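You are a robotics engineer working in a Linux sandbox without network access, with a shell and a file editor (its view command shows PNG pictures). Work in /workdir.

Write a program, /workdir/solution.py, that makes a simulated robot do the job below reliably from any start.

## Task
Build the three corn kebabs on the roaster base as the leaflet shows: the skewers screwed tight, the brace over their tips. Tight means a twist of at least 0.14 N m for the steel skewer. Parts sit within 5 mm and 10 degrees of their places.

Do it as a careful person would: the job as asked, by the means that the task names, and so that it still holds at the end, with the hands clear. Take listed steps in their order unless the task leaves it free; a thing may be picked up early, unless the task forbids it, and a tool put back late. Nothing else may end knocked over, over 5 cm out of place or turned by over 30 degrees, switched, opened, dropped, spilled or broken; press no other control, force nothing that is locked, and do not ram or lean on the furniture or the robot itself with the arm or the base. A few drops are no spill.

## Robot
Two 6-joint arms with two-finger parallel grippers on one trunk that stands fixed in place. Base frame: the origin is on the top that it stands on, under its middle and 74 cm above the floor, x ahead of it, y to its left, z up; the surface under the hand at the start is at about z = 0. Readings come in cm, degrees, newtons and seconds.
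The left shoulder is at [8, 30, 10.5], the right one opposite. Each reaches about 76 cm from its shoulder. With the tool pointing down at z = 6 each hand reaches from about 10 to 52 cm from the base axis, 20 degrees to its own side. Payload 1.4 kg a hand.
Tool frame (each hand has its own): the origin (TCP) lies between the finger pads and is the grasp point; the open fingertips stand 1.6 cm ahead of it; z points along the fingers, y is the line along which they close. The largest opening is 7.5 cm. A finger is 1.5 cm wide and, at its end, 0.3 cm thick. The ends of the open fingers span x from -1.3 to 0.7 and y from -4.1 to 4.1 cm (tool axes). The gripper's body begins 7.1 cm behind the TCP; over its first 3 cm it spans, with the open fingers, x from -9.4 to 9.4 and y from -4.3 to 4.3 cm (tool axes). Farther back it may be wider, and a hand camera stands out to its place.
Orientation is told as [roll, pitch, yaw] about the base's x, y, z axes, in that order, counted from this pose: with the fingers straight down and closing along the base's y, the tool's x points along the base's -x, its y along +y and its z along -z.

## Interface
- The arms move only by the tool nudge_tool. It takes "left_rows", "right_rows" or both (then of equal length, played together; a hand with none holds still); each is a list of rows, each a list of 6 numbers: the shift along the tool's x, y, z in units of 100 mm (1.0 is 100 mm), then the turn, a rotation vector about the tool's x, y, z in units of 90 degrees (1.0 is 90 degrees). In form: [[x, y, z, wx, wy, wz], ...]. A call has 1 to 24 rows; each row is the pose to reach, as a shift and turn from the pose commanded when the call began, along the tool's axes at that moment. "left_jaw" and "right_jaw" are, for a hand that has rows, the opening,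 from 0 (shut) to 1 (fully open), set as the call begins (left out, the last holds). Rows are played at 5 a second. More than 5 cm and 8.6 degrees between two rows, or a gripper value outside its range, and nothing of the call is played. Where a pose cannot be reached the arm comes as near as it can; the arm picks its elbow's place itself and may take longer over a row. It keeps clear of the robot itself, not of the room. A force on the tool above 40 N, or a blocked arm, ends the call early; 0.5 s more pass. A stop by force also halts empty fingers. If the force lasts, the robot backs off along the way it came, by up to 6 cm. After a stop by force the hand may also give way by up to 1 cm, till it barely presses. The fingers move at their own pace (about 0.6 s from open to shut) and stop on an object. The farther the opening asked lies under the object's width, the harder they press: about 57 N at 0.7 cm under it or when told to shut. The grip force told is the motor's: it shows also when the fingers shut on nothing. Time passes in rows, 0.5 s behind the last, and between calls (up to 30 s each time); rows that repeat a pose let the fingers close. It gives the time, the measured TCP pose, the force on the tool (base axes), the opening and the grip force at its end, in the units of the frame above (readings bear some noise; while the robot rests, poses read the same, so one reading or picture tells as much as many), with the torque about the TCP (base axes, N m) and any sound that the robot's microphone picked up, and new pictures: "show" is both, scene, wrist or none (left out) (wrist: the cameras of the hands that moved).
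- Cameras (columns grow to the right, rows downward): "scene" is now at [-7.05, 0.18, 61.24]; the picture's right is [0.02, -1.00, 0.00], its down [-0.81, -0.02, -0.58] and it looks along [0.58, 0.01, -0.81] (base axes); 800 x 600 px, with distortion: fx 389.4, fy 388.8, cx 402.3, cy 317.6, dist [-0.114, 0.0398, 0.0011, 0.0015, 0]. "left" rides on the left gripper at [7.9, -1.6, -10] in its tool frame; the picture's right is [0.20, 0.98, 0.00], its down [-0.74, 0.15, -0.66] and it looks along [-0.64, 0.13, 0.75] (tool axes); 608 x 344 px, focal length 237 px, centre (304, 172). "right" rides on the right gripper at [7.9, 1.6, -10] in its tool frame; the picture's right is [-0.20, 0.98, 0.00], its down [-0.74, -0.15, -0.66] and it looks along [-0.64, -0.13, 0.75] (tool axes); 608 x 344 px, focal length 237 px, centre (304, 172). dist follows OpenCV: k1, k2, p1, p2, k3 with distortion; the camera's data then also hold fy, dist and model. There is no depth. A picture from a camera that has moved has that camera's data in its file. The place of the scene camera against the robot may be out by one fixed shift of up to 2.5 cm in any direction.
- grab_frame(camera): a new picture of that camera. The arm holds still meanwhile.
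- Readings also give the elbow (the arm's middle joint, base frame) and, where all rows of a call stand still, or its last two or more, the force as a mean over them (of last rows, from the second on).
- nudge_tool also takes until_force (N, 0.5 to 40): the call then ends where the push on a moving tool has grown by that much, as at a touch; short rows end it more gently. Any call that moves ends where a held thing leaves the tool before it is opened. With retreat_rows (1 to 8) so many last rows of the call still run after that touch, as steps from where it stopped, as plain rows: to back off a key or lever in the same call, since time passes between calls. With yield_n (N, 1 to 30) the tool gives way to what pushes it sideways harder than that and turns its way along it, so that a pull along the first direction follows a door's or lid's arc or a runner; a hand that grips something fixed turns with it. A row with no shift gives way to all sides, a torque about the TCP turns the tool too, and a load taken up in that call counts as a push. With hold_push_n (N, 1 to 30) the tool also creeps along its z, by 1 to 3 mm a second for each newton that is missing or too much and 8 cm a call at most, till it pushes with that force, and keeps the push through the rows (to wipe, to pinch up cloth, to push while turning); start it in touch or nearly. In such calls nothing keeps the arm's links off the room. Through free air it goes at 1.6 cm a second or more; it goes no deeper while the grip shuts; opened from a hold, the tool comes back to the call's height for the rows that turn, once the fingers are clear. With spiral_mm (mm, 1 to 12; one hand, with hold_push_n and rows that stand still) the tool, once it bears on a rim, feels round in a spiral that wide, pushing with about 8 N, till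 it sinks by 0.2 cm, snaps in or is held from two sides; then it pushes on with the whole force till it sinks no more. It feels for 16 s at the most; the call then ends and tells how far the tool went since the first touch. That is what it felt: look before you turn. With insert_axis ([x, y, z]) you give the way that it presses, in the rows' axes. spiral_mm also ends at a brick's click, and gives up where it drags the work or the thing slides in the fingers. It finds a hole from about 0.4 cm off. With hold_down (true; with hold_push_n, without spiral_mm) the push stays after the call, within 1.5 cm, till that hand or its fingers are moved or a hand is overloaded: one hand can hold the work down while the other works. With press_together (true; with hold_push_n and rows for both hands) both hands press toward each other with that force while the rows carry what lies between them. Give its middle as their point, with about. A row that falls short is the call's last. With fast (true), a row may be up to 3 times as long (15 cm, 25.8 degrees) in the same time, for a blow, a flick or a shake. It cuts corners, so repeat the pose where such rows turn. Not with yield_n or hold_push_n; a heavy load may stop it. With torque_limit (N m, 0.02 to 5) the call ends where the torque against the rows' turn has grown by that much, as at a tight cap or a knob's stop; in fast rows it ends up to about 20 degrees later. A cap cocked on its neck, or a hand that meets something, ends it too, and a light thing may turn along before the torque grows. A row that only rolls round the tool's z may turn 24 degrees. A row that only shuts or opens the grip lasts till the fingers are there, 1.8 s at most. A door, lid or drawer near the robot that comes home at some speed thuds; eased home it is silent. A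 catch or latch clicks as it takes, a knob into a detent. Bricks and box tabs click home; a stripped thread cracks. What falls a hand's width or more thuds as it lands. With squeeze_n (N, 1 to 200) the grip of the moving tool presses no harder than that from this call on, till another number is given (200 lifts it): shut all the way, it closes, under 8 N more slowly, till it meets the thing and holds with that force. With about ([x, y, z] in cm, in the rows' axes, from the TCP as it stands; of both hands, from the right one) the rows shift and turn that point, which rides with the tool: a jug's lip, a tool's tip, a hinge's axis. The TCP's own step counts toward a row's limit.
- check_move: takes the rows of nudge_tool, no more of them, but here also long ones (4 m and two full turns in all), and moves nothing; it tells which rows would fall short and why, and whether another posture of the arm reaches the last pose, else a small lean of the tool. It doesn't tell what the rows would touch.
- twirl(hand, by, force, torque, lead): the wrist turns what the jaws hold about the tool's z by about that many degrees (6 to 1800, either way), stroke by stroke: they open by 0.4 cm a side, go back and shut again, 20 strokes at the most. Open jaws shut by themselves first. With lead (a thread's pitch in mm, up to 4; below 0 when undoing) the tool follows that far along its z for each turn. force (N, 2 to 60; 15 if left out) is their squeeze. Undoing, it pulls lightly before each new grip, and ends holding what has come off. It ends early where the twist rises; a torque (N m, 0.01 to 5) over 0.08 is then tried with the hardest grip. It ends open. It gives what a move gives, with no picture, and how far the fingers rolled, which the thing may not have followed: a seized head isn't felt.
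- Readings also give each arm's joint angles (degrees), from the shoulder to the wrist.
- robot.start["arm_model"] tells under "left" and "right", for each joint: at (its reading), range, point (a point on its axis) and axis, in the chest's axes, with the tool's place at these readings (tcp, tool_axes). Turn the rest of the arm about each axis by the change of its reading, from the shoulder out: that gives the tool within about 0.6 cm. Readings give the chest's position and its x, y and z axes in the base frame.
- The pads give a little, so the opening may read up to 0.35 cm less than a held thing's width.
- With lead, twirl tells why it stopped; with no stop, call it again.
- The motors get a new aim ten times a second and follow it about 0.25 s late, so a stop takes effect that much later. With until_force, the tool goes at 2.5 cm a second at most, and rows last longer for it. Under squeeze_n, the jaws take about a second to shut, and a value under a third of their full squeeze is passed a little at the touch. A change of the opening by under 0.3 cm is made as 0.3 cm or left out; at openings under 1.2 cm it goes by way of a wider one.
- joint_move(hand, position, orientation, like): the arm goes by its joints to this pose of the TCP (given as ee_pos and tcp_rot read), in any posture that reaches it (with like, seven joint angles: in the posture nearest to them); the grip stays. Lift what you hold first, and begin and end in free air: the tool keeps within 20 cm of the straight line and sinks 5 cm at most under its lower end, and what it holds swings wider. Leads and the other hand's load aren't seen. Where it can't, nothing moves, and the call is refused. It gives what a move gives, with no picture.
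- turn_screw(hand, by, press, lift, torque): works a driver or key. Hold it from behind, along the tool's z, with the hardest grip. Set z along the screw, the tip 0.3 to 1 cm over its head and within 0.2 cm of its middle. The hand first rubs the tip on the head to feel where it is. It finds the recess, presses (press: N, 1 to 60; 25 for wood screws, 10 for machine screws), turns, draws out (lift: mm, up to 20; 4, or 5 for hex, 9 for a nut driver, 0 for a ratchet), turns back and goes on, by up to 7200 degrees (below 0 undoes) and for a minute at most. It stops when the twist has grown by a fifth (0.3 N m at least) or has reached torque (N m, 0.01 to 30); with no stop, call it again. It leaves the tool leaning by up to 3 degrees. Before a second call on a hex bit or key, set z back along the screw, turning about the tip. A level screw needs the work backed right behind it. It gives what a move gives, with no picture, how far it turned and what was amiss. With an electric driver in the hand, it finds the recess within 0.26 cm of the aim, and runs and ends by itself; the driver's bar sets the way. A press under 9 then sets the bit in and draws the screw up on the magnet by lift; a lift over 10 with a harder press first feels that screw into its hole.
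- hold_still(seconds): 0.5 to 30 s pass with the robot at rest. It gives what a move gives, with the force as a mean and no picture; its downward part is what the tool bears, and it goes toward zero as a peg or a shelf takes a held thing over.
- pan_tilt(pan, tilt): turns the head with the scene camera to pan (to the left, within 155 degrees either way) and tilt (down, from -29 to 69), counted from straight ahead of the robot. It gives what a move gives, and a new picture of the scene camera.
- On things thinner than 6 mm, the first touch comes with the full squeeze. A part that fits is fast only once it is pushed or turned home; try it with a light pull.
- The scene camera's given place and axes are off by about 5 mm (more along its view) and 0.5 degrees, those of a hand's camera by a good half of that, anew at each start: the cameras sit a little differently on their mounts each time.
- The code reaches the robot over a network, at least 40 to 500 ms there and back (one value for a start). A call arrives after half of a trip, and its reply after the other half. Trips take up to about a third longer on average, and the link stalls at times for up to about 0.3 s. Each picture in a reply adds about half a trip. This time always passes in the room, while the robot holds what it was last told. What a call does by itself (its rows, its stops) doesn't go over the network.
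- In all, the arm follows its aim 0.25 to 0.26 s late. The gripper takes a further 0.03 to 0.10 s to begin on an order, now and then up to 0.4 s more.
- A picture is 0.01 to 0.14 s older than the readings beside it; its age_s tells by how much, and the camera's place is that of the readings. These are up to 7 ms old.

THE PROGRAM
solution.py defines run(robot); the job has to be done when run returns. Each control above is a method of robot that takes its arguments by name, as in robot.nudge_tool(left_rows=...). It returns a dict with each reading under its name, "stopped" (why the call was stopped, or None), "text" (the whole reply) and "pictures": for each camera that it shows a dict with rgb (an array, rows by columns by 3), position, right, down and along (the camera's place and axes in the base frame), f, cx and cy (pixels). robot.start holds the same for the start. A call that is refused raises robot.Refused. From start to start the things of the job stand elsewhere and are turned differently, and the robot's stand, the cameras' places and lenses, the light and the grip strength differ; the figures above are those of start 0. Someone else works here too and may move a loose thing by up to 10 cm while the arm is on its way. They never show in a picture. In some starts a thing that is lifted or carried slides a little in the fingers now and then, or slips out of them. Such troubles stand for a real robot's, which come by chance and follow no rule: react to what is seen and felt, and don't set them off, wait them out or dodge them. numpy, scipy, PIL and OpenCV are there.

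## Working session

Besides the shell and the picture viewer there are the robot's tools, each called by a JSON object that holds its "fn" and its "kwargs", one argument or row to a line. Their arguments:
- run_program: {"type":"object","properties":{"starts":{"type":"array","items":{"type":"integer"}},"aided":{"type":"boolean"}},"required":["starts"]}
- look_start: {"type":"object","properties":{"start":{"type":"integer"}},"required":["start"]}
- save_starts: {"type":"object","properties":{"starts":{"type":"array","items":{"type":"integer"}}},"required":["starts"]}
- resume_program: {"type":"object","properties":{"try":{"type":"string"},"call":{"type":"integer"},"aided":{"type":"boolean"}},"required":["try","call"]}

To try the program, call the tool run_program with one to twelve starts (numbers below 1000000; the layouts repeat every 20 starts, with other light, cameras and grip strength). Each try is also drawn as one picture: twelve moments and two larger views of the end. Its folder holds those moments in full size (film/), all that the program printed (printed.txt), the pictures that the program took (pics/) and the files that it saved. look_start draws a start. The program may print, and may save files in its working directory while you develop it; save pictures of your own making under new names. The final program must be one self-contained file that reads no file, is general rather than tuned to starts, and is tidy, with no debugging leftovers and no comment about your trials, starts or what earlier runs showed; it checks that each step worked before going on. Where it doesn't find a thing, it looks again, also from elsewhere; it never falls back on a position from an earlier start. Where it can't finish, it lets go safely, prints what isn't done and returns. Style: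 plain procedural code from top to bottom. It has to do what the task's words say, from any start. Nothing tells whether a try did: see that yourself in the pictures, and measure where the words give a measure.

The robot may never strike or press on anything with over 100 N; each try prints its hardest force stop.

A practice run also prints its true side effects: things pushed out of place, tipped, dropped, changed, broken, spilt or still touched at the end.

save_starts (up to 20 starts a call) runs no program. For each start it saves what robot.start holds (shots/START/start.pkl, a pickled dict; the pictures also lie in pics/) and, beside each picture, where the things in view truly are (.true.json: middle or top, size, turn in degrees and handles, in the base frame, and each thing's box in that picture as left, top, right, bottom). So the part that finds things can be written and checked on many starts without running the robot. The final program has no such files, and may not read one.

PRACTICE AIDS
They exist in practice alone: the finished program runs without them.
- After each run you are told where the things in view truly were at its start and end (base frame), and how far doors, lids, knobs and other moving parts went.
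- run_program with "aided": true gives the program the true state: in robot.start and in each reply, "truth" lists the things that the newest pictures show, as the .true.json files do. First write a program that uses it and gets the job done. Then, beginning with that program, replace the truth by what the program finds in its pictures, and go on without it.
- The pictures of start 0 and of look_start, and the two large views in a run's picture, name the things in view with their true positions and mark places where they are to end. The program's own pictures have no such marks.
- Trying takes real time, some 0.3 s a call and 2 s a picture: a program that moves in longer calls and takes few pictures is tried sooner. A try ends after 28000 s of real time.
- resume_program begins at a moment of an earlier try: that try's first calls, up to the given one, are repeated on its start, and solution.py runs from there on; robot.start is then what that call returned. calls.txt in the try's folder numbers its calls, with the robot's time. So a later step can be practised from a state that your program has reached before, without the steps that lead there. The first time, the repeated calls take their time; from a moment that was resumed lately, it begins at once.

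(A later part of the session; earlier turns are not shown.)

{"fn": "run_program", "kwargs": {
  "starts": [0,1,2,4,5,7,8,9],
  "aided": true
}}

```text
start 0: the program ran to its end; ended at 1027 s after 491 calls; force stops 0; side effects: none; picture: runs/029_start0/film.png
truly, at the start (base frame, cm): roaster base middle [32.3, -0.3, 1.2], turned -91.0 degrees; corn wheel middle [17.2, 22.6, 1.1], turned -91.0 degrees; corn wheel middle [23.6, 39.6, 1.8], turned 86.0 degrees; corn wheel middle [33.3, 38.7, 2.0], turned 150.0 degrees; zucchini round middle [24.8, -19.4, 2.1], turned -102.0 degrees; zucchini round middle [44.3, -19.9, 1.5], turned 102.0 degrees; zucchini round middle [44.0, -29.1, 1.7], turned -16.0 degrees; sausage round middle [38.4, -13.2, 1.7], turned -8.0 degrees; sausage round middle [30.4, -26.6, 2.2], turned -87.0 degrees; sausage round middle [12.9, -19.8, 1.0], turned -147.0 degrees; corn wheel middle [15.4, 30.6, 1.1], turned -167.0 degrees; corn wheel middle [30.7, 25.7, 2.3], turned -90.0 degrees; corn wheel middle [21.6, 14.8, 2.3], turned -99.0 degrees; skewer brace middle [45.9, 28.9, 3.2], turned -77.0 degrees; steel skewer middle [38.1, -18.4, 8.0], turned -87.0 degrees; steel skewer middle [38.4, -26.2, 8.0], turned -87.0 degrees
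truly, at the end (base frame, cm): roaster base middle [32.2, -0.4, 1.2], turned -92.0 degrees; corn wheel middle [17.2, 22.6, 1.1], turned -91.0 degrees; corn wheel middle [23.6, 39.6, 1.8], turned 86.0 degrees; corn wheel middle [33.3, 38.7, 2.0], turned 150.0 degrees; zucchini round middle [24.8, -19.4, 2.1], turned -102.0 degrees; zucchini round middle [44.3, -19.9, 1.5], turned 102.0 degrees; zucchini round middle [43.9, -29.1, 1.7], turned -15.0 degrees; sausage round middle [38.4, -13.2, 1.7], turned -9.0 degrees; sausage round middle [30.4, -26.6, 2.2], turned -87.0 degrees; sausage round middle [12.9, -19.8, 1.0], turned -147.0 degrees; corn wheel middle [15.4, 30.6, 1.1], turned -167.0 degrees; corn wheel middle [30.7, 25.7, 2.3], turned -90.0 degrees; corn wheel middle [21.6, 14.8, 2.3], turned -99.0 degrees; skewer brace middle [45.9, 28.9, 3.2], turned -77.0 degrees; steel skewer middle [37.4, -0.5, 8.0], turned -69.0 degrees; steel skewer middle [29.8, 4.2, 8.0], turned -42.0 degrees
Not done, because test ends. Still to be put on: corn, corn, corn, zucchini, zucchini, zucchini, sausage, sausage, sausage, corn, corn, corn, brace.

start 1: the program ran to its end; ended at 1183 s after 606 calls; force stops 0; side effects: none; picture: runs/029_start1/film.png
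truly, at the start (base frame, cm): roaster base middle [36.1, 7.4, 1.2], turned -91.0 degrees; corn wheel middle [45.2, 24.8, 2.3], turned 151.0 degrees; corn wheel middle [17.5, 23.0, 1.1], turned -175.0 degrees; zucchini round middle [51.6, -25.6, 0.9], turned 180.0 degrees; zucchini round middle [49.8, -7.5, 1.6], turned 133.0 degrees; zucchini round middle [30.0, -22.2, 2.1], turned -148.0 degrees; sausage round middle [50.7, -17.2, 1.0], turned 122.0 degrees; sausage round middle [36.4, -17.0, 2.2], turned -87.0 degrees; sausage round middle [39.4, -24.7, 2.2], turned 49.0 degrees; corn wheel middle [35.6, 49.4, 1.9], turned 68.0 degrees; corn wheel middle [34.6, 36.2, 2.3], turned -93.0 degrees; corn wheel middle [29.1, 25.0, 2.3], turned -161.0 degrees; skewer brace middle [51.3, 40.4, 3.2], turned -76.0 degrees; steel skewer middle [43.9, -8.8, 8.0], turned -87.0 degrees; steel skewer middle [44.3, -16.6, 8.0], turned -87.0 degrees; steel skewer middle [44.7, -24.4, 8.0], turned -87.0 degrees
truly, at the end (base frame, cm): roaster base middle [36.0, 7.4, 1.2], turned -91.0 degrees; corn wheel middle [23.3, 44.1, 2.0], turned -180.0 degrees; corn wheel middle [45.2, 24.8, 2.3], turned 151.0 degrees; corn wheel middle [17.5, 23.0, 1.1], turned -175.0 degrees; zucchini round middle [51.6, -25.6, 0.9], turned 180.0 degrees; zucchini round middle [49.8, -7.5, 1.6], turned 133.0 degrees; zucchini round middle [30.0, -22.2, 2.1], turned -148.0 degrees; sausage round middle [50.7, -17.2, 1.0], turned 122.0 degrees; sausage round middle [36.3, -17.0, 2.2], turned -87.0 degrees; sausage round middle [39.3, -24.8, 2.2], turned 49.0 degrees; corn wheel middle [35.6, 49.4, 1.9], turned 68.0 degrees; corn wheel middle [34.6, 36.2, 2.3], turned -93.0 degrees; corn wheel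 middle [29.1, 25.0, 2.3], turned -161.0 degrees; skewer brace middle [51.3, 40.4, 3.2], turned -76.0 degrees; steel skewer middle [41.2, 7.2, 8.0], turned -66.0 degrees; steel skewer middle [33.5, 11.9, 8.0], turned -48.0 degrees
Not done, because test ends. Still to be put on: corn, corn, corn, zucchini, zucchini, zucchini, sausage, sausage, sausage, corn, corn, corn, brace.

start 2: the program ran to its end; ended at 1396 s after 752 calls; force stops 0; side effects: none; picture: runs/029_start2/film.png
truly, at the start (base frame, cm): roaster base middle [39.3, 4.6, 1.2], turned -92.0 degrees; corn wheel middle [18.8, 31.5, 1.1], turned 161.0 degrees; corn wheel middle [35.6, 46.9, 1.1], turned 13.0 degrees; corn wheel middle [17.7, 19.3, 1.1], turned -112.0 degrees; zucchini round middle [38.2, -9.8, 2.1], turned 18.0 degrees; zucchini round middle [19.7, -12.0, 0.9], turned 35.0 degrees; zucchini round middle [24.9, -34.8, 1.6], turned -162.0 degrees; sausage round middle [50.4, -11.2, 1.0], turned -174.0 degrees; sausage round middle [36.0, -21.5, 2.2], turned -90.0 degrees; sausage round middle [20.0, -20.3, 1.0], turned 18.0 degrees; corn wheel middle [44.0, 20.1, 2.3], turned -167.0 degrees; corn wheel middle [34.4, 30.0, 2.3], turned -90.0 degrees; corn wheel middle [30.2, 37.3, 2.3], turned 168.0 degrees; skewer brace middle [47.9, 36.6, 3.2], turned -16.0 degrees; steel skewer middle [44.0, -13.7, 8.0], turned -90.0 degrees; steel skewer middle [44.0, -21.5, 8.0], turned -90.0 degrees
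truly, at the end (base frame, cm): roaster base middle [36.7, 11.6, 1.2], turned -95.0 degrees; corn wheel middle [18.8, 31.5, 1.1], turned 161.0 degrees; corn wheel middle [35.6, 47.8, 1.1], turned 13.0 degrees; corn wheel middle [17.7, 19.3, 1.1], turned -112.0 degrees; zucchini round middle [34.1, -0.7, 2.1], turned 22.0 degrees; zucchini round middle [19.7, -12.0, 0.9], turned 35.0 degrees; zucchini round middle [26.0, -33.9, 0.9], turned 172.0 degrees; sausage round middle [50.4, -11.2, 1.0], turned -174.0 degrees; sausage round middle [35.0, -11.5, 2.2], turned -74.0 degrees; sausage round middle [20.0, -20.3, 1.0], turned 18.0 degrees; corn wheel middle [43.2, 23.2, 2.3], turned -169.0 degrees; corn wheel middle [34.0, 33.4, 2.3], turned -92.0 degrees; corn wheel middle [30.0, 40.8, 2.3], turned 166.0 degrees; skewer brace middle [47.6, 39.5, 3.2], turned -17.0 degrees; steel skewer middle [41.9, 11.2, 8.0], turned 38.0 degrees; steel skewer middle [34.6, 16.4, 8.0], turned -21.0 degrees
Not done, because test ends. Still to be put on: corn, corn, corn, zucchini, zucchini, zucchini, sausage, sausage, sausage, corn, corn, corn, brace.

start 4: the program ran to its end; ended at 1033 s after 489 calls; force stops 0; side effects: none; picture: runs/029_start4/film.png
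truly, at the start (base frame, cm): roaster base middle [39.8, 8.5, 1.2], turned -94.0 degrees; corn wheel middle [29.2, 52.4, 1.1], turned 63.0 degrees; corn wheel middle [38.3, 50.4, 1.1], turned -32.0 degrees; corn wheel middle [46.5, 24.4, 2.3], turned 39.0 degrees; zucchini round middle [19.5, -6.8, 0.9], turned 2.0 degrees; zucchini round middle [32.8, -23.5, 2.1], turned 46.0 degrees; zucchini round middle [24.8, -16.3, 0.9], turned -79.0 degrees; sausage round middle [24.0, -31.7, 1.0], turned 16.0 degrees; sausage round middle [39.7, -17.1, 2.2], turned -90.0 degrees; sausage round middle [53.2, -16.1, 1.7], turned -131.0 degrees; corn wheel middle [20.8, 32.2, 1.1], turned -68.0 degrees; corn wheel middle [34.4, 35.0, 2.3], turned -90.0 degrees; corn wheel middle [23.0, 21.4, 1.8], turned -2.0 degrees; skewer brace middle [46.1, 36.6, 3.2], turned -99.0 degrees; steel skewer middle [47.7, -9.3, 8.0], turned -90.0 degrees; steel skewer middle [47.7, -17.1, 8.0], turned -90.0 degrees
truly, at the end (base frame, cm): roaster base middle [39.7, 8.4, 1.2], turned -94.0 degrees; corn wheel middle [29.2, 52.4, 1.1], turned 63.0 degrees; corn wheel middle [38.3, 50.4, 1.1], turned -32.0 degrees; corn wheel middle [46.5, 24.4, 2.3], turned 39.0 degrees; zucchini round middle [19.5, -6.8, 0.9], turned 2.0 degrees; zucchini round middle [32.8, -23.5, 2.1], turned 46.0 degrees; zucchini round middle [24.8, -16.3, 0.9], turned -79.0 degrees; sausage round middle [24.0, -31.7, 1.0], turned 16.0 degrees; sausage round middle [39.7, -17.2, 2.2], turned -90.0 degrees; sausage round middle [53.2, -16.1, 1.7], turned -130.0 degrees; corn wheel middle [20.8, 32.2, 1.1], turned -68.0 degrees; corn wheel middle [34.4, 35.0, 2.3], turned -90.0 degrees; corn wheel middle [23.0, 21.4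, 1.8], turned -2.0 degrees; skewer brace middle [46.1, 36.6, 3.2], turned -99.0 degrees; steel skewer middle [44.9, 8.1, 8.0], turned -65.0 degrees; steel skewer middle [37.4, 13.1, 8.0], turned -40.0 degrees
Not done, because test ends. Still to be put on: corn, corn, corn, zucchini, zucchini, zucchini, sausage, sausage, sausage, corn, corn, corn, brace.

start 5: the program ran to its end; ended at 1164 s after 581 calls; force stops 0; side effects: none; picture: runs/029_start5/film.png
truly, at the start (base frame, cm): roaster base middle [40.0, -0.5, 1.2], turned -98.0 degrees; corn wheel middle [23.2, 36.4, 2.0], turned 20.0 degrees; corn wheel middle [34.8, 42.5, 1.1], turned -62.0 degrees; corn wheel middle [19.3, 19.7, 1.1], turned 117.0 degrees; zucchini round middle [30.9, -25.2, 2.1], turned -96.0 degrees; zucchini round middle [18.2, -23.7, 0.9], turned 158.0 degrees; zucchini round middle [50.0, -20.3, 1.6], turned 86.0 degrees; sausage round middle [36.0, -26.5, 2.2], turned -90.0 degrees; sausage round middle [49.6, -36.3, 1.7], turned -117.0 degrees; corn wheel middle [23.4, 29.6, 2.1], turned -10.0 degrees; corn wheel middle [35.1, 27.4, 2.3], turned -88.0 degrees; corn wheel middle [42.9, 21.9, 2.3], turned 120.0 degrees; skewer brace middle [47.0, 40.0, 3.2], turned -14.0 degrees; steel skewer middle [44.0, -18.7, 8.0], turned -90.0 degrees; steel skewer middle [44.0, -26.5, 8.0], turned -90.0 degrees; steel skewer middle [44.0, -34.3, 8.0], turned -90.0 degrees
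truly, at the end (base frame, cm): roaster base middle [40.0, -0.5, 1.2], turned -98.0 degrees; corn wheel middle [23.2, 36.4, 2.0], turned 20.0 degrees; corn wheel middle [34.8, 42.5, 1.1], turned -62.0 degrees; corn wheel middle [19.3, 19.7, 1.1], turned 117.0 degrees; zucchini round middle [30.9, -25.2, 2.1], turned -96.0 degrees; zucchini round middle [18.2, -23.7, 0.9], turned 158.0 degrees; zucchini round middle [50.0, -20.3, 1.6], turned 86.0 degrees; sausage round middle [22.6, -41.2, 1.0], turned -131.0 degrees; sausage round middle [36.0, -26.5, 2.2], turned -90.0 degrees; sausage round middle [49.6, -36.3, 1.7], turned -117.0 degrees; corn wheel middle [23.4, 29.6, 2.1], turned -10.0 degrees; corn wheel middle [35.1, 27.4, 2.3], turned -88.0 degrees; corn wheel middle [42.9, 21.9, 2.3], turned 120.0 degrees; skewer brace middle [47.0, 40.0, 3.2], turned -14.0 degrees; steel skewer middle [45.1, -1.2, 8.0], turned -62.0 degrees; steel skewer middle [38.0, 4.3, 8.0], turned -41.0 degrees
Not done, because test ends. Still to be put on: corn, corn, corn, zucchini, zucchini, zucchini, sausage, sausage, sausage, corn, corn, corn, brace.

start 7: the program ran to its end; ended at 996 s after 509 calls; force stops 0; side effects: none; picture: runs/029_start7/film.png
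truly, at the start (base frame, cm): roaster base middle [37.5, -6.0, 1.2], turned -90.0 degrees; corn wheel middle [39.1, 9.4, 2.3], turned -53.0 degrees; corn wheel middle [18.8, 18.0, 1.1], turned -146.0 degrees; corn wheel middle [33.1, 26.4, 2.3], turned -79.0 degrees; zucchini round middle [23.2, -21.2, 2.1], turned 41.0 degrees; zucchini round middle [34.0, -22.8, 2.1], turned 8.0 degrees; zucchini round middle [27.8, -27.5, 2.1], turned -155.0 degrees; sausage round middle [32.6, 5.5, 1.5], turned 2.0 degrees; sausage round middle [34.9, -32.0, 2.2], turned -86.0 degrees; sausage round middle [52.0, -36.3, 1.0], turned -55.0 degrees; corn wheel middle [19.4, 28.8, 1.1], turned -7.0 degrees; corn wheel middle [34.4, 20.0, 2.3], turned -90.0 degrees; corn wheel middle [31.0, 37.3, 1.1], turned 167.0 degrees; skewer brace middle [46.7, 30.4, 3.2], turned -47.0 degrees; steel skewer middle [42.4, -23.7, 8.0], turned -86.0 degrees; steel skewer middle [42.8, -31.5, 8.0], turned -87.0 degrees
truly, at the end (base frame, cm): roaster base middle [37.4, -6.0, 1.2], turned -90.0 degrees; corn wheel middle [39.1, 9.4, 2.3], turned -53.0 degrees; corn wheel middle [18.8, 18.0, 1.1], turned -146.0 degrees; corn wheel middle [33.1, 26.4, 2.3], turned -79.0 degrees; zucchini round middle [23.2, -21.2, 2.1], turned 41.0 degrees; zucchini round middle [34.0, -22.8, 2.1], turned 8.0 degrees; zucchini round middle [27.7, -27.5, 2.1], turned -155.0 degrees; sausage round middle [32.6, 5.5, 1.5], turned 2.0 degrees; sausage round middle [34.8, -32.0, 2.2], turned -86.0 degrees; sausage round middle [52.0, -36.3, 1.0], turned -55.0 degrees; corn wheel middle [19.4, 28.8, 1.1], turned -7.0 degrees; corn wheel middle [34.4, 20.0, 2.3], turned -90.0 degrees; corn wheel middle [31.0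, 37.3, 1.1], turned 167.0 degrees; skewer brace middle [46.7, 30.4, 3.2], turned -47.0 degrees; steel skewer middle [42.6, -6.1, 8.0], turned -59.0 degrees; steel skewer middle [34.9, -1.5, 8.0], turned -41.0 degrees
Not done, because test ends. Still to be put on: corn, corn, corn, zucchini, zucchini, zucchini, sausage, sausage, sausage, corn, corn, corn, brace.

start 8: the program ran to its end; ended at 802 s after 384 calls; force stops 0; side effects: none; picture: runs/029_start8/film.png
truly, at the start (base frame, cm): roaster base middle [37.1, 0.6, 1.2], turned -90.0 degrees; corn wheel middle [41.3, 36.7, 2.3], turned -68.0 degrees; corn wheel middle [31.8, 40.7, 1.1], turned -108.0 degrees; corn wheel middle [23.9, 41.4, 1.1], turned 109.0 degrees; zucchini round middle [26.7, -12.7, 1.8], turned 91.0 degrees; zucchini round middle [18.7, -23.8, 0.9], turned 97.0 degrees; zucchini round middle [31.1, -27.9, 2.1], turned 59.0 degrees; sausage round middle [32.6, -17.5, 2.2], turned 35.0 degrees; sausage round middle [37.7, -26.0, 2.2], turned -100.0 degrees; sausage round middle [17.0, -16.1, 1.0], turned 123.0 degrees; corn wheel middle [25.2, 26.3, 2.3], turned -102.0 degrees; corn wheel middle [33.3, 26.3, 2.3], turned -90.0 degrees; corn wheel middle [20.8, 14.8, 1.8], turned -87.0 degrees; skewer brace middle [43.5, 26.3, 3.2], turned -90.0 degrees; steel skewer middle [46.9, -19.8, 8.0], turned -100.0 degrees; steel skewer middle [45.6, -27.4, 8.0], turned -100.0 degrees
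truly, at the end (base frame, cm): roaster base middle [37.1, 0.6, 1.2], turned -90.0 degrees; corn wheel middle [41.3, 36.7, 2.3], turned -68.0 degrees; corn wheel middle [31.8, 40.7, 1.1], turned -108.0 degrees; corn wheel middle [23.9, 41.4, 1.1], turned 109.0 degrees; zucchini round middle [26.6, -12.7, 1.8], turned 91.0 degrees; zucchini round middle [18.7, -23.8, 0.9], turned 97.0 degrees; zucchini round middle [31.1, -27.9, 2.1], turned 59.0 degrees; sausage round middle [32.6, -17.5, 2.2], turned 35.0 degrees; sausage round middle [37.7, -26.0, 2.2], turned -100.0 degrees; sausage round middle [17.0, -16.1, 1.0], turned 123.0 degrees; corn wheel middle [25.2, 26.3, 2.3], turned -102.0 degrees; corn wheel middle [33.3, 26.3, 2.3], turned -90.0 degrees; corn wheel middle [20.8, 14.8, 1.8], turned -87.0 degrees; skewer brace middle [43.5, 26.3, 3.2], turned -90.0 degrees; steel skewer middle [42.3, 0.6, 8.0], turned -61.0 degrees; steel skewer middle [34.5, 5.1, 8.0], turned -43.0 degrees
Not done, because test ends. Still to be put on: corn, corn, corn, zucchini, zucchini, zucchini, sausage, sausage, sausage, corn, corn, corn, brace.

start 9: the program ran to its end; ended at 1089 s after 587 calls; force stops 0; side effects: none; picture: runs/029_start9/film.png
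truly, at the start (base frame, cm): roaster base middle [36.6, 5.6, 1.2], turned -89.0 degrees; corn wheel middle [18.5, 23.6, 1.1], turned 103.0 degrees; corn wheel middle [45.2, 40.7, 2.3], turned 115.0 degrees; corn wheel middle [33.7, 46.2, 1.1], turned 12.0 degrees; zucchini round middle [33.8, -28.4, 2.1], turned 132.0 degrees; zucchini round middle [52.7, -30.0, 0.9], turned 15.0 degrees; zucchini round middle [23.9, -22.6, 2.1], turned 104.0 degrees; sausage round middle [35.4, -9.8, 2.2], turned -22.0 degrees; sausage round middle [34.3, -21.2, 2.2], turned -89.0 degrees; sausage round middle [26.0, -37.7, 1.0], turned 34.0 degrees; corn wheel middle [18.8, 32.2, 1.1], turned -143.0 degrees; corn wheel middle [34.4, 30.0, 2.3], turned -90.0 degrees; skewer brace middle [44.6, 30.0, 3.2], turned -90.0 degrees; steel skewer middle [42.2, -13.2, 8.0], turned -89.0 degrees; steel skewer middle [42.3, -21.0, 8.0], turned -89.0 degrees; steel skewer middle [42.5, -28.9, 8.0], turned -89.0 degrees
truly, at the end (base frame, cm): roaster base middle [36.8, 5.8, 1.2], turned -91.0 degrees; corn wheel middle [18.5, 23.6, 1.1], turned 103.0 degrees; corn wheel middle [45.2, 40.7, 2.3], turned 115.0 degrees; corn wheel middle [33.7, 46.2, 1.1], turned 12.0 degrees; zucchini round middle [33.8, -28.4, 2.1], turned 132.0 degrees; zucchini round middle [52.7, -30.0, 0.9], turned 15.0 degrees; zucchini round middle [23.9, -22.6, 2.1], turned 104.0 degrees; sausage round middle [35.4, -9.8, 2.2], turned -22.0 degrees; sausage round middle [34.3, -21.2, 2.2], turned -89.0 degrees; sausage round middle [26.0, -37.7, 1.0], turned 34.0 degrees; corn wheel middle [18.8, 32.2, 1.1], turned -143.0 degrees; corn wheel middle [34.4, 30.0, 2.3], turned -90.0 degrees; corn wheel middle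 [19.6, 43.6, 1.1], turned 92.0 degrees; skewer brace middle [44.6, 30.0, 3.2], turned -90.0 degrees; steel skewer middle [34.1, 1.3, 8.0], turned -72.0 degrees; steel skewer middle [42.0, 5.7, 8.0], turned -52.0 degrees
Not done, because test ends. Still to be put on: corn, corn, corn, zucchini, zucchini, zucchini, sausage, sausage, sausage, corn, corn, corn, brace.
```

```bash
cd /workdir && for k in 0 1 2 4 5 7 8 9; do echo "== $k"; grep -E "^MISS|^TROUBLE|^take|^stock|^put down|BASE MOVED|knock|^DONE" runs/029_start$k/out.txt | cut -c1-170; done
```

```text
== 0
take skewer right [ 38.05 -18.38   1.21   0.2   -0.31   0.  ] pitch 44 n 71 t 118.2
    knock skewer [ 0.33 -0.04 -0.14  0.63  0.18 -0.21] 0.678 0.874
take skewer right [ 38.43 -26.19   1.21   0.01   0.07   0.  ] pitch 44 n 192 t 414.0
    knock skewer [ 0.39 -0.03 -0.17  0.1  -0.76 -0.31] 0.711 0.874
MISS [-0.59 -1.82  0.  ] n 238
TROUBLE the skewer is not seen in its place n 246 t 479.3
stock skewer [-0.06 -0.02 -0.05 -0.24  0.7   0.  ] 0.6 [32.23 -0.32  0.04  0.    0.   -0.78]
take skewer left [28.62  1.62  0.68  0.63 -0.26  0.  ] pitch 44 n 311 t 597.5
    knock skewer [ 0.29 -0.08 -0.02  0.58  2.65 -0.3 ] 0.69 0.82
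take skewer right [ 38.72 -34.03   1.25   0.71   0.07   0.  ] pitch 44 n 395 t 813.4
DONE t 1027.2 ['corn', 'corn', 'corn', 'zucchini', 'zucchini', 'zucchini', 'sausage', 'sausage', 'sausage', 'corn', 'corn', 'corn', 'brace']
== 1
take skewer right [43.85 -8.78  1.24  0.8   0.03  0.  ] pitch 44 n 71 t 118.8
    knock skewer [ 0.32 -0.03 -0.12 -0.69 -0.65 -0.22] 0.687 0.815
    knock skewer [ 0.12 -0.03 -0.04 -0.39 -0.61 -0.09] 0.702 0.698
    knock skewer [ 0.25 -0.03 -0.1  -0.4  -0.57 -0.18] 0.654 0.751
take skewer right [ 44.27 -16.56   1.26  -0.05   0.28   0.  ] pitch 44 n 187 t 398.5
    knock skewer [-0.04 -0.06  0.13  0.62  3.87 -0.12] 0.67 0.679
    knock skewer [ 0.2  -0.06  0.05  0.31  3.54 -0.45] 0.702 0.672
    knock skewer [ 0.24 -0.04 -0.12 -0.04 -0.89 -0.31] 0.678 0.774
    knock skewer [ 0.25 -0.04 -0.12 -0.06 -0.58 -0.27] 0.71 0.815
    knock skewer [ 0.19 -0.04 -0.11 -0.   -0.92 -0.21] 0.701 0.753
    knock skewer [ 0.24 -0.05 -0.12  0.04 -0.65 -0.34] 0.703 0.812
    knock skewer [ 0.25 -0.04 -0.13  0.01 -0.87 -0.31] 0.704 0.775
    knock skewer [ 0.27 -0.04 -0.14  0.12 -1.88 -0.3 ] 0.695 0.801
take skewer right [ 44.66 -24.33   1.28   0.27   0.04   0.  ] pitch 44 n 392 t 759.7
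    knock skewer [ 0.16 -0.08  0.01  0.58  3.1  -0.56] 0.587 0.64
MISS [ 0.33 -1.67  0.  ] n 424
TROUBLE the skewer is not seen in its place n 432 t 814.2
stock skewer [-0.05 -0.07 -0.09  0.25  0.14  0.  ] 0.545 [36.02  7.38  0.08  0.    0.   -0.61]
take skewer left [ 33.33   0.86   1.1   -0.32 -18.13   0.  ] pitch 44 n 498 t 936.9
DONE t 1182.6 ['corn', 'corn', 'corn', 'zucchini', 'zucchini', 'zucchini', 'sausage', 'sausage', 'sausage', 'corn', 'corn', 'corn', 'brace']
== 2
take skewer right [ 43.99 -13.72   1.27   0.52  -0.05   0.  ] pitch 44 n 71 t 99.3
    knock skewer [ 0.23 -0.04 -0.13  0.18 -1.2  -0.05] 0.643 0.727
    knock skewer [ 0.09 -0.01 -0.07 -0.44 -1.09  0.01] 0.597 0.609
    knock skewer [ 0.01  0.   -0.04 -0.96 -2.07 -0.06] 0.615 0.605
MISS [-1.58 -0.69  0.  ] n 102
TROUBLE the skewer is not seen in its place n 110 t 175.0
stock skewer [-0.14  0.06 -0.04  1.34 -0.53  0.  ] 0.4 [39.23  4.55  0.02  0.    0.   -2.24]
take skewer left [ 42.37   3.42   1.02 -13.17  -8.18   0.  ] pitch 44 n 175 t 275.3
TROUBLE the skewer is not where it was n 179 t 307.7
stock skewer [ 0.02  0.12 -0.01  0.33 -0.78  0.  ] 0.238 [39.23  4.55  0.02  0.    0.   -2.24]
take skewer left [ 43.23   3.71   1.67 -73.15 -48.79   0.  ] pitch 50 n 249 t 413.2
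TROUBLE the left hand is held up on its way to the skewer n 253 t 447.9
stock skewer [-0.02 -0.06 -0.05 -0.05  0.4   0.  ] 0.282 [39.23  4.55  0.02  0.    0.   -2.24]
take skewer left [ 41.28   2.93   1.99 -63.27 -61.79   0.  ] pitch 62 n 320 t 552.1
    knock skewer [ 1.32  0.08 -0.31  0.52  6.08  3.8 ] 0.599 0.781
put down skewer [24.   4.   0.   0.   0.  74.7] n 329
    knock skewer [-1.15 -0.06  0.07 -0.47 -6.22 -0.97] 0.643 0.951
take skewer left [23.94  4.28 -0.   -0.02  0.08 74.7 ] pitch 44 n 346 t 615.0
    knock skewer [ 0.14  0.02 -0.03 -0.1   0.26  0.11] 0.695 0.717
    knock skewer [ 0.32 -0.02  0.05  0.25  3.97 -0.2 ] 0.708 0.781
    knock skewer [ 0.09 -0.02  0.11 -0.08  4.   -0.09] 0.633 0.684
take skewer right [ 43.91 -21.45   1.42  -0.28  -0.23   0.  ] pitch 44 n 453 t 834.1
TROUBLE the right hand was stopped on its way: it fell short n 464 t 850.9
    knock skewer [-0.11  0.01 -3.53 -1.71  1.07  0.02] 0.713 0.731
put down skewer [24.    4.    0.    0.    0.   52.09] n 465
TROUBLE the right hand was stopped on its way: it fell short n 466 t 854.9
put down skewer [24.    4.    0.    0.    0.   51.98] n 467
    BASE MOVED
stock skewer [-0.11  0.03 -0.02  0.71  0.03  0.  ] 0.373 [36.79 11.58  0.02  0.    0.   -5.27]
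take skewer left [24.11  4.07 -0.    0.42 -0.21  0.  ] pitch 44 n 541 t 961.9
    knock skewer [-0.    0.01 -0.03  0.18 -1.59  0.01] 0.647 0.721
take skewer right [ 44.91 -16.87   1.26   0.15   0.23   0.  ] pitch 44 n 641 t 1171.8
    knock skewer [-0.11 -0.02 -0.03 -0.39 -0.43  0.05] 0.638 0.801
    knock skewer [-0.12 -0.02 -0.04 -0.63 -0.92  0.07] 0.702 0.691
    knock skewer [-0.06 -0.03 -0.06 -0.79 -0.95  0.03] 0.7 0.688
DONE t 1396.1 ['corn', 'corn', 'corn', 'zucchini', 'zucchini', 'zucchini', 'sausage', 'sausage', 'sausage', 'corn', 'corn', 'corn', 'brace']
== 4
take skewer right [47.69 -9.37  1.21  0.27 -0.    0.  ] pitch 44 n 71 t 115.8
    knock skewer [ 0.22 -0.05 -0.09 -0.6  -1.63 -0.24] 0.699 0.771
    knock skewer [ 0.29 -0.06 -0.11 -0.03 -0.4  -0.4 ] 0.687 0.832
take skewer right [ 47.71 -17.19   1.19   0.     0.08   0.  ] pitch 44 n 170 t 377.7
    knock skewer [ 0.39 -0.07 -0.11 -0.02 -0.21 -0.5 ] 0.693 0.893
    knock skewer [ 0.34 -0.05 -0.09 -0.2  -0.41 -0.32] 0.626 0.773
    knock skewer [ 0.3  -0.04 -0.08 -0.02 -0.98 -0.2 ] 0.676 0.874
take skewer right [ 47.72 -25.     1.2   -0.06   0.1    0.  ] pitch 44 n 258 t 584.4
MISS [-1.86 -0.73  0.  ] n 289
TROUBLE the fingers have not got the skewer n 304 t 654.1
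stock skewer [-0.02 -0.   -0.15 -0.2   0.3   0.  ] 0.526 [39.68  8.4   0.    0.    0.   -3.81]
take skewer left [34.29  2.71  0.64  0.38 -0.32  0.  ] pitch 35 n 377 t 776.2
    knock skewer [ 0.26  0.01 -0.08  0.73 -1.    0.04] 0.698 0.796
DONE t 1033.0 ['corn', 'corn', 'corn', 'zucchini', 'zucchini', 'zucchini', 'sausage', 'sausage', 'sausage', 'corn', 'corn', 'corn', 'brace']
== 5
take skewer right [ 43.95 -18.68   1.27   0.38  -0.22   0.  ] pitch 44 n 71 t 107.4
    knock skewer [ 0.29 -0.01 -0.16 -0.1  -1.83 -0.05] 0.628 0.655
    knock skewer [ 0.24  0.03 -0.12 -0.57 -0.8   0.11] 0.611 0.644
    knock skewer [ 0.29  0.02 -0.14 -0.33 -0.63  0.08] 0.552 0.616
    knock skewer [ 0.13  0.04 -0.06 -0.45 -1.75  0.09] 0.673 0.69
take skewer right [ 43.96 -26.46   1.28   0.03   0.13   0.  ] pitch 44 n 180 t 368.0
    knock skewer [ 0.22 -0.02 -0.02 -0.16  1.27 -0.2 ] 0.617 0.679
    knock skewer [ 0.12 -0.02 -0.14  0.06 -2.5  -0.12] 0.605 0.646
    knock skewer [ 0.1  -0.03 -0.15 -0.14 -2.52 -0.13] 0.653 0.696
    knock skewer [ 0.08 -0.02 -0.14 -0.1  -2.38 -0.1 ] 0.696 0.703
    knock skewer [ 0.09 -0.02 -0.14 -0.09 -2.32 -0.11] 0.666 0.689
    knock skewer [-0.02  0.01 -0.08 -0.11 -3.03  0.01] 0.677 0.693
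take skewer right [ 43.96 -34.25   1.31  -0.08   0.15   0.  ] pitch 44 n 299 t 614.5
    knock skewer [ 0.28  0.02 -0.04 -0.68  1.9   0.21] 0.689 0.739
TROUBLE the right hand was stopped on its way: it fell short n 310 t 633.4
    knock skewer [-0.32 -0.07 -4.05 -0.49  0.59  0.37] 0.64 0.659
put down skewer [24.    0.    0.    0.    0.   69.16] n 311
TROUBLE the right hand was stopped on its way: it fell short n 313 t 638.0
    knock skewer [-0.05  0.1  -4.17 -1.28  1.46  0.19] 0.685 0.691
put down skewer [24.    0.    0.    0.    0.   69.17] n 314
stock skewer [ 0.01 -0.09 -0.1  -0.08  0.8   0.  ] 0.337 [39.95 -0.51 -0.    0.    0.   -7.5 ]
take skewer left [23.94  0.14  0.04  0.15 -0.36  0.  ] pitch 44 n 386 t 758.7
MISS [-1.16  1.5   0.  ] n 408
TROUBLE the skewer is not seen in its place n 416 t 813.6
stock skewer [-0.13  0.06 -0.06 -0.33 -1.31  0.  ] 0.482 [39.95 -0.51 -0.    0.    0.   -7.5 ]
take skewer right [35.07 -2.38  0.66  0.24  0.01  0.  ] pitch 44 n 482 t 925.0
    knock skewer [ 0.27  0.   -0.05 -0.4  -0.75  0.01] 0.706 0.811
    knock skewer [ 0.18  0.01 -0.02 -0.47 -1.01 -0.  ] 0.72 0.743
    knock skewer [ 0.31  0.   -0.07 -0.74 -1.43 -0.  ] 0.625 0.778
    knock skewer [ 0.27 -0.   -0.05 -0.48 -3.21 -0.02] 0.704 0.783
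DONE t 1163.7 ['corn', 'corn', 'corn', 'zucchini', 'zucchini', 'zucchini', 'sausage', 'sausage', 'sausage', 'corn', 'corn', 'corn', 'brace']
== 7
take skewer right [ 42.33 -23.81   1.23   0.49  -0.13   0.  ] pitch 44 n 71 t 105.2
take skewer right [ 42.8  -31.59   1.28   0.23   0.22   0.  ] pitch 44 n 163 t 346.6
    knock skewer [ 0.37 -0.01 -0.19  0.17 -0.16 -0.16] 0.707 0.851
take skewer right [ 43.3  -39.36   1.3    0.26   0.1    0.  ] pitch 44 n 281 t 580.8
MISS [0.67 1.95 0.  ] n 299
TROUBLE the skewer is not seen in its place n 307 t 614.2
stock skewer [-0.08  0.07 -0.05  0.46 -0.28  0.  ] 0.488 [37.45 -6.09 -0.02  0.    0.    0.03]
take skewer left [35.67 -7.58  1.84 29.88 81.23  0.  ] pitch 62 n 375 t 723.9
    knock skewer [ 1.51  0.08 -0.03 -0.76 13.52  3.23] 0.671 0.724
put down skewer [  22.     -6.      0.      0.      0.   -136.04] n 383
take skewer right [  22.01   -6.18    0.     -0.06    0.04 -136.04] pitch 44 n 409 t 789.8
DONE t 995.9 ['corn', 'corn', 'corn', 'zucchini', 'zucchini', 'zucchini', 'sausage', 'sausage', 'sausage', 'corn', 'corn', 'corn', 'brace']
== 8
take skewer right [ 46.91 -19.8    1.22  -0.27   0.18   0.  ] pitch 44 n 71 t 103.8
    knock skewer [ 0.32  0.01 -0.01 -0.39  3.46  0.11] 0.714 0.807
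    knock skewer [ 0.36 -0.02 -0.17 -0.51 -0.22 -0.15] 0.674 0.818
MISS [1.5  0.87 0.  ] n 93
take skewer right [ 45.48 -27.44   1.26   0.07  -0.07   0.  ] pitch 44 n 179 t 363.6
take skewer right [ 44.08 -35.09   1.28  -0.3    0.03   0.  ] pitch 44 n 289 t 588.8
DONE t 801.6 ['corn', 'corn', 'corn', 'zucchini', 'zucchini', 'zucchini', 'sausage', 'sausage', 'sausage', 'corn', 'corn', 'corn', 'brace']
== 9
take skewer right [ 42.23 -13.18   1.23   0.12  -0.25   0.  ] pitch 44 n 71 t 105.5
MISS [1.62 1.34 0.  ] n 90
TROUBLE the skewer is not seen in its place n 102 t 174.2
stock skewer [-0.04  0.03 -0.09  1.3  -0.85  0.  ] 0.312 [36.59  5.69  0.03  0.    0.    0.66]
take skewer left [42.75  8.26  2.   67.39 54.64  0.  ] pitch 90 n 169 t 281.3
    knock skewer [ 0.25 -0.02  0.44 -0.73  1.31 -0.45] 0.659 0.663
    knock skewer [ 0.13 -0.04  0.25 -0.22 -4.96 -0.6 ] 0.705 0.69
put down skewer [ 20.     6.     1.49  48.37 -82.92 -89.74] n 179
take skewer right [ 42.31 -20.93   1.33   0.07  -0.3    0.  ] pitch 44 n 187 t 342.0
    knock skewer [ 0.08 -0.04 -0.04 -1.25 -2.73 -0.22] 0.685 0.699
    knock skewer [ 0.33 -0.06 -0.14 -0.42 -0.65 -0.55] 0.686 0.811
    knock skewer [ 0.26 -0.06 -0.11 -0.42 -0.68 -0.42] 0.695 0.864
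take skewer right [ 42.56 -28.93   1.21  -0.49   0.15   0.  ] pitch 44 n 327 t 609.6
    BASE MOVED
take skewer right [ 20.     6.     1.49  48.37 -82.92 -89.74] pitch 62 n 423 t 813.8
    knock skewer [-0.17 -0.06  0.13  0.38  1.48 -0.75] 0.696 0.708
    knock skewer [ 0.03 -0.09 -0.07  0.27 -2.07 -1.51] 0.656 0.645
put down skewer [20.    6.    0.    0.    0.   38.75] n 433
take skewer left [19.75  5.99  0.    0.29 -0.21 38.75] pitch 44 n 458 t 853.5
    knock skewer [-0.05  0.01  0.08 -0.38  0.04 -0.01] 0.691 0.685
DONE t 1088.6 ['corn', 'corn', 'corn', 'zucchini', 'zucchini', 'zucchini', 'sausage', 'sausage', 'sausage', 'corn', 'corn', 'corn', 'brace']
```

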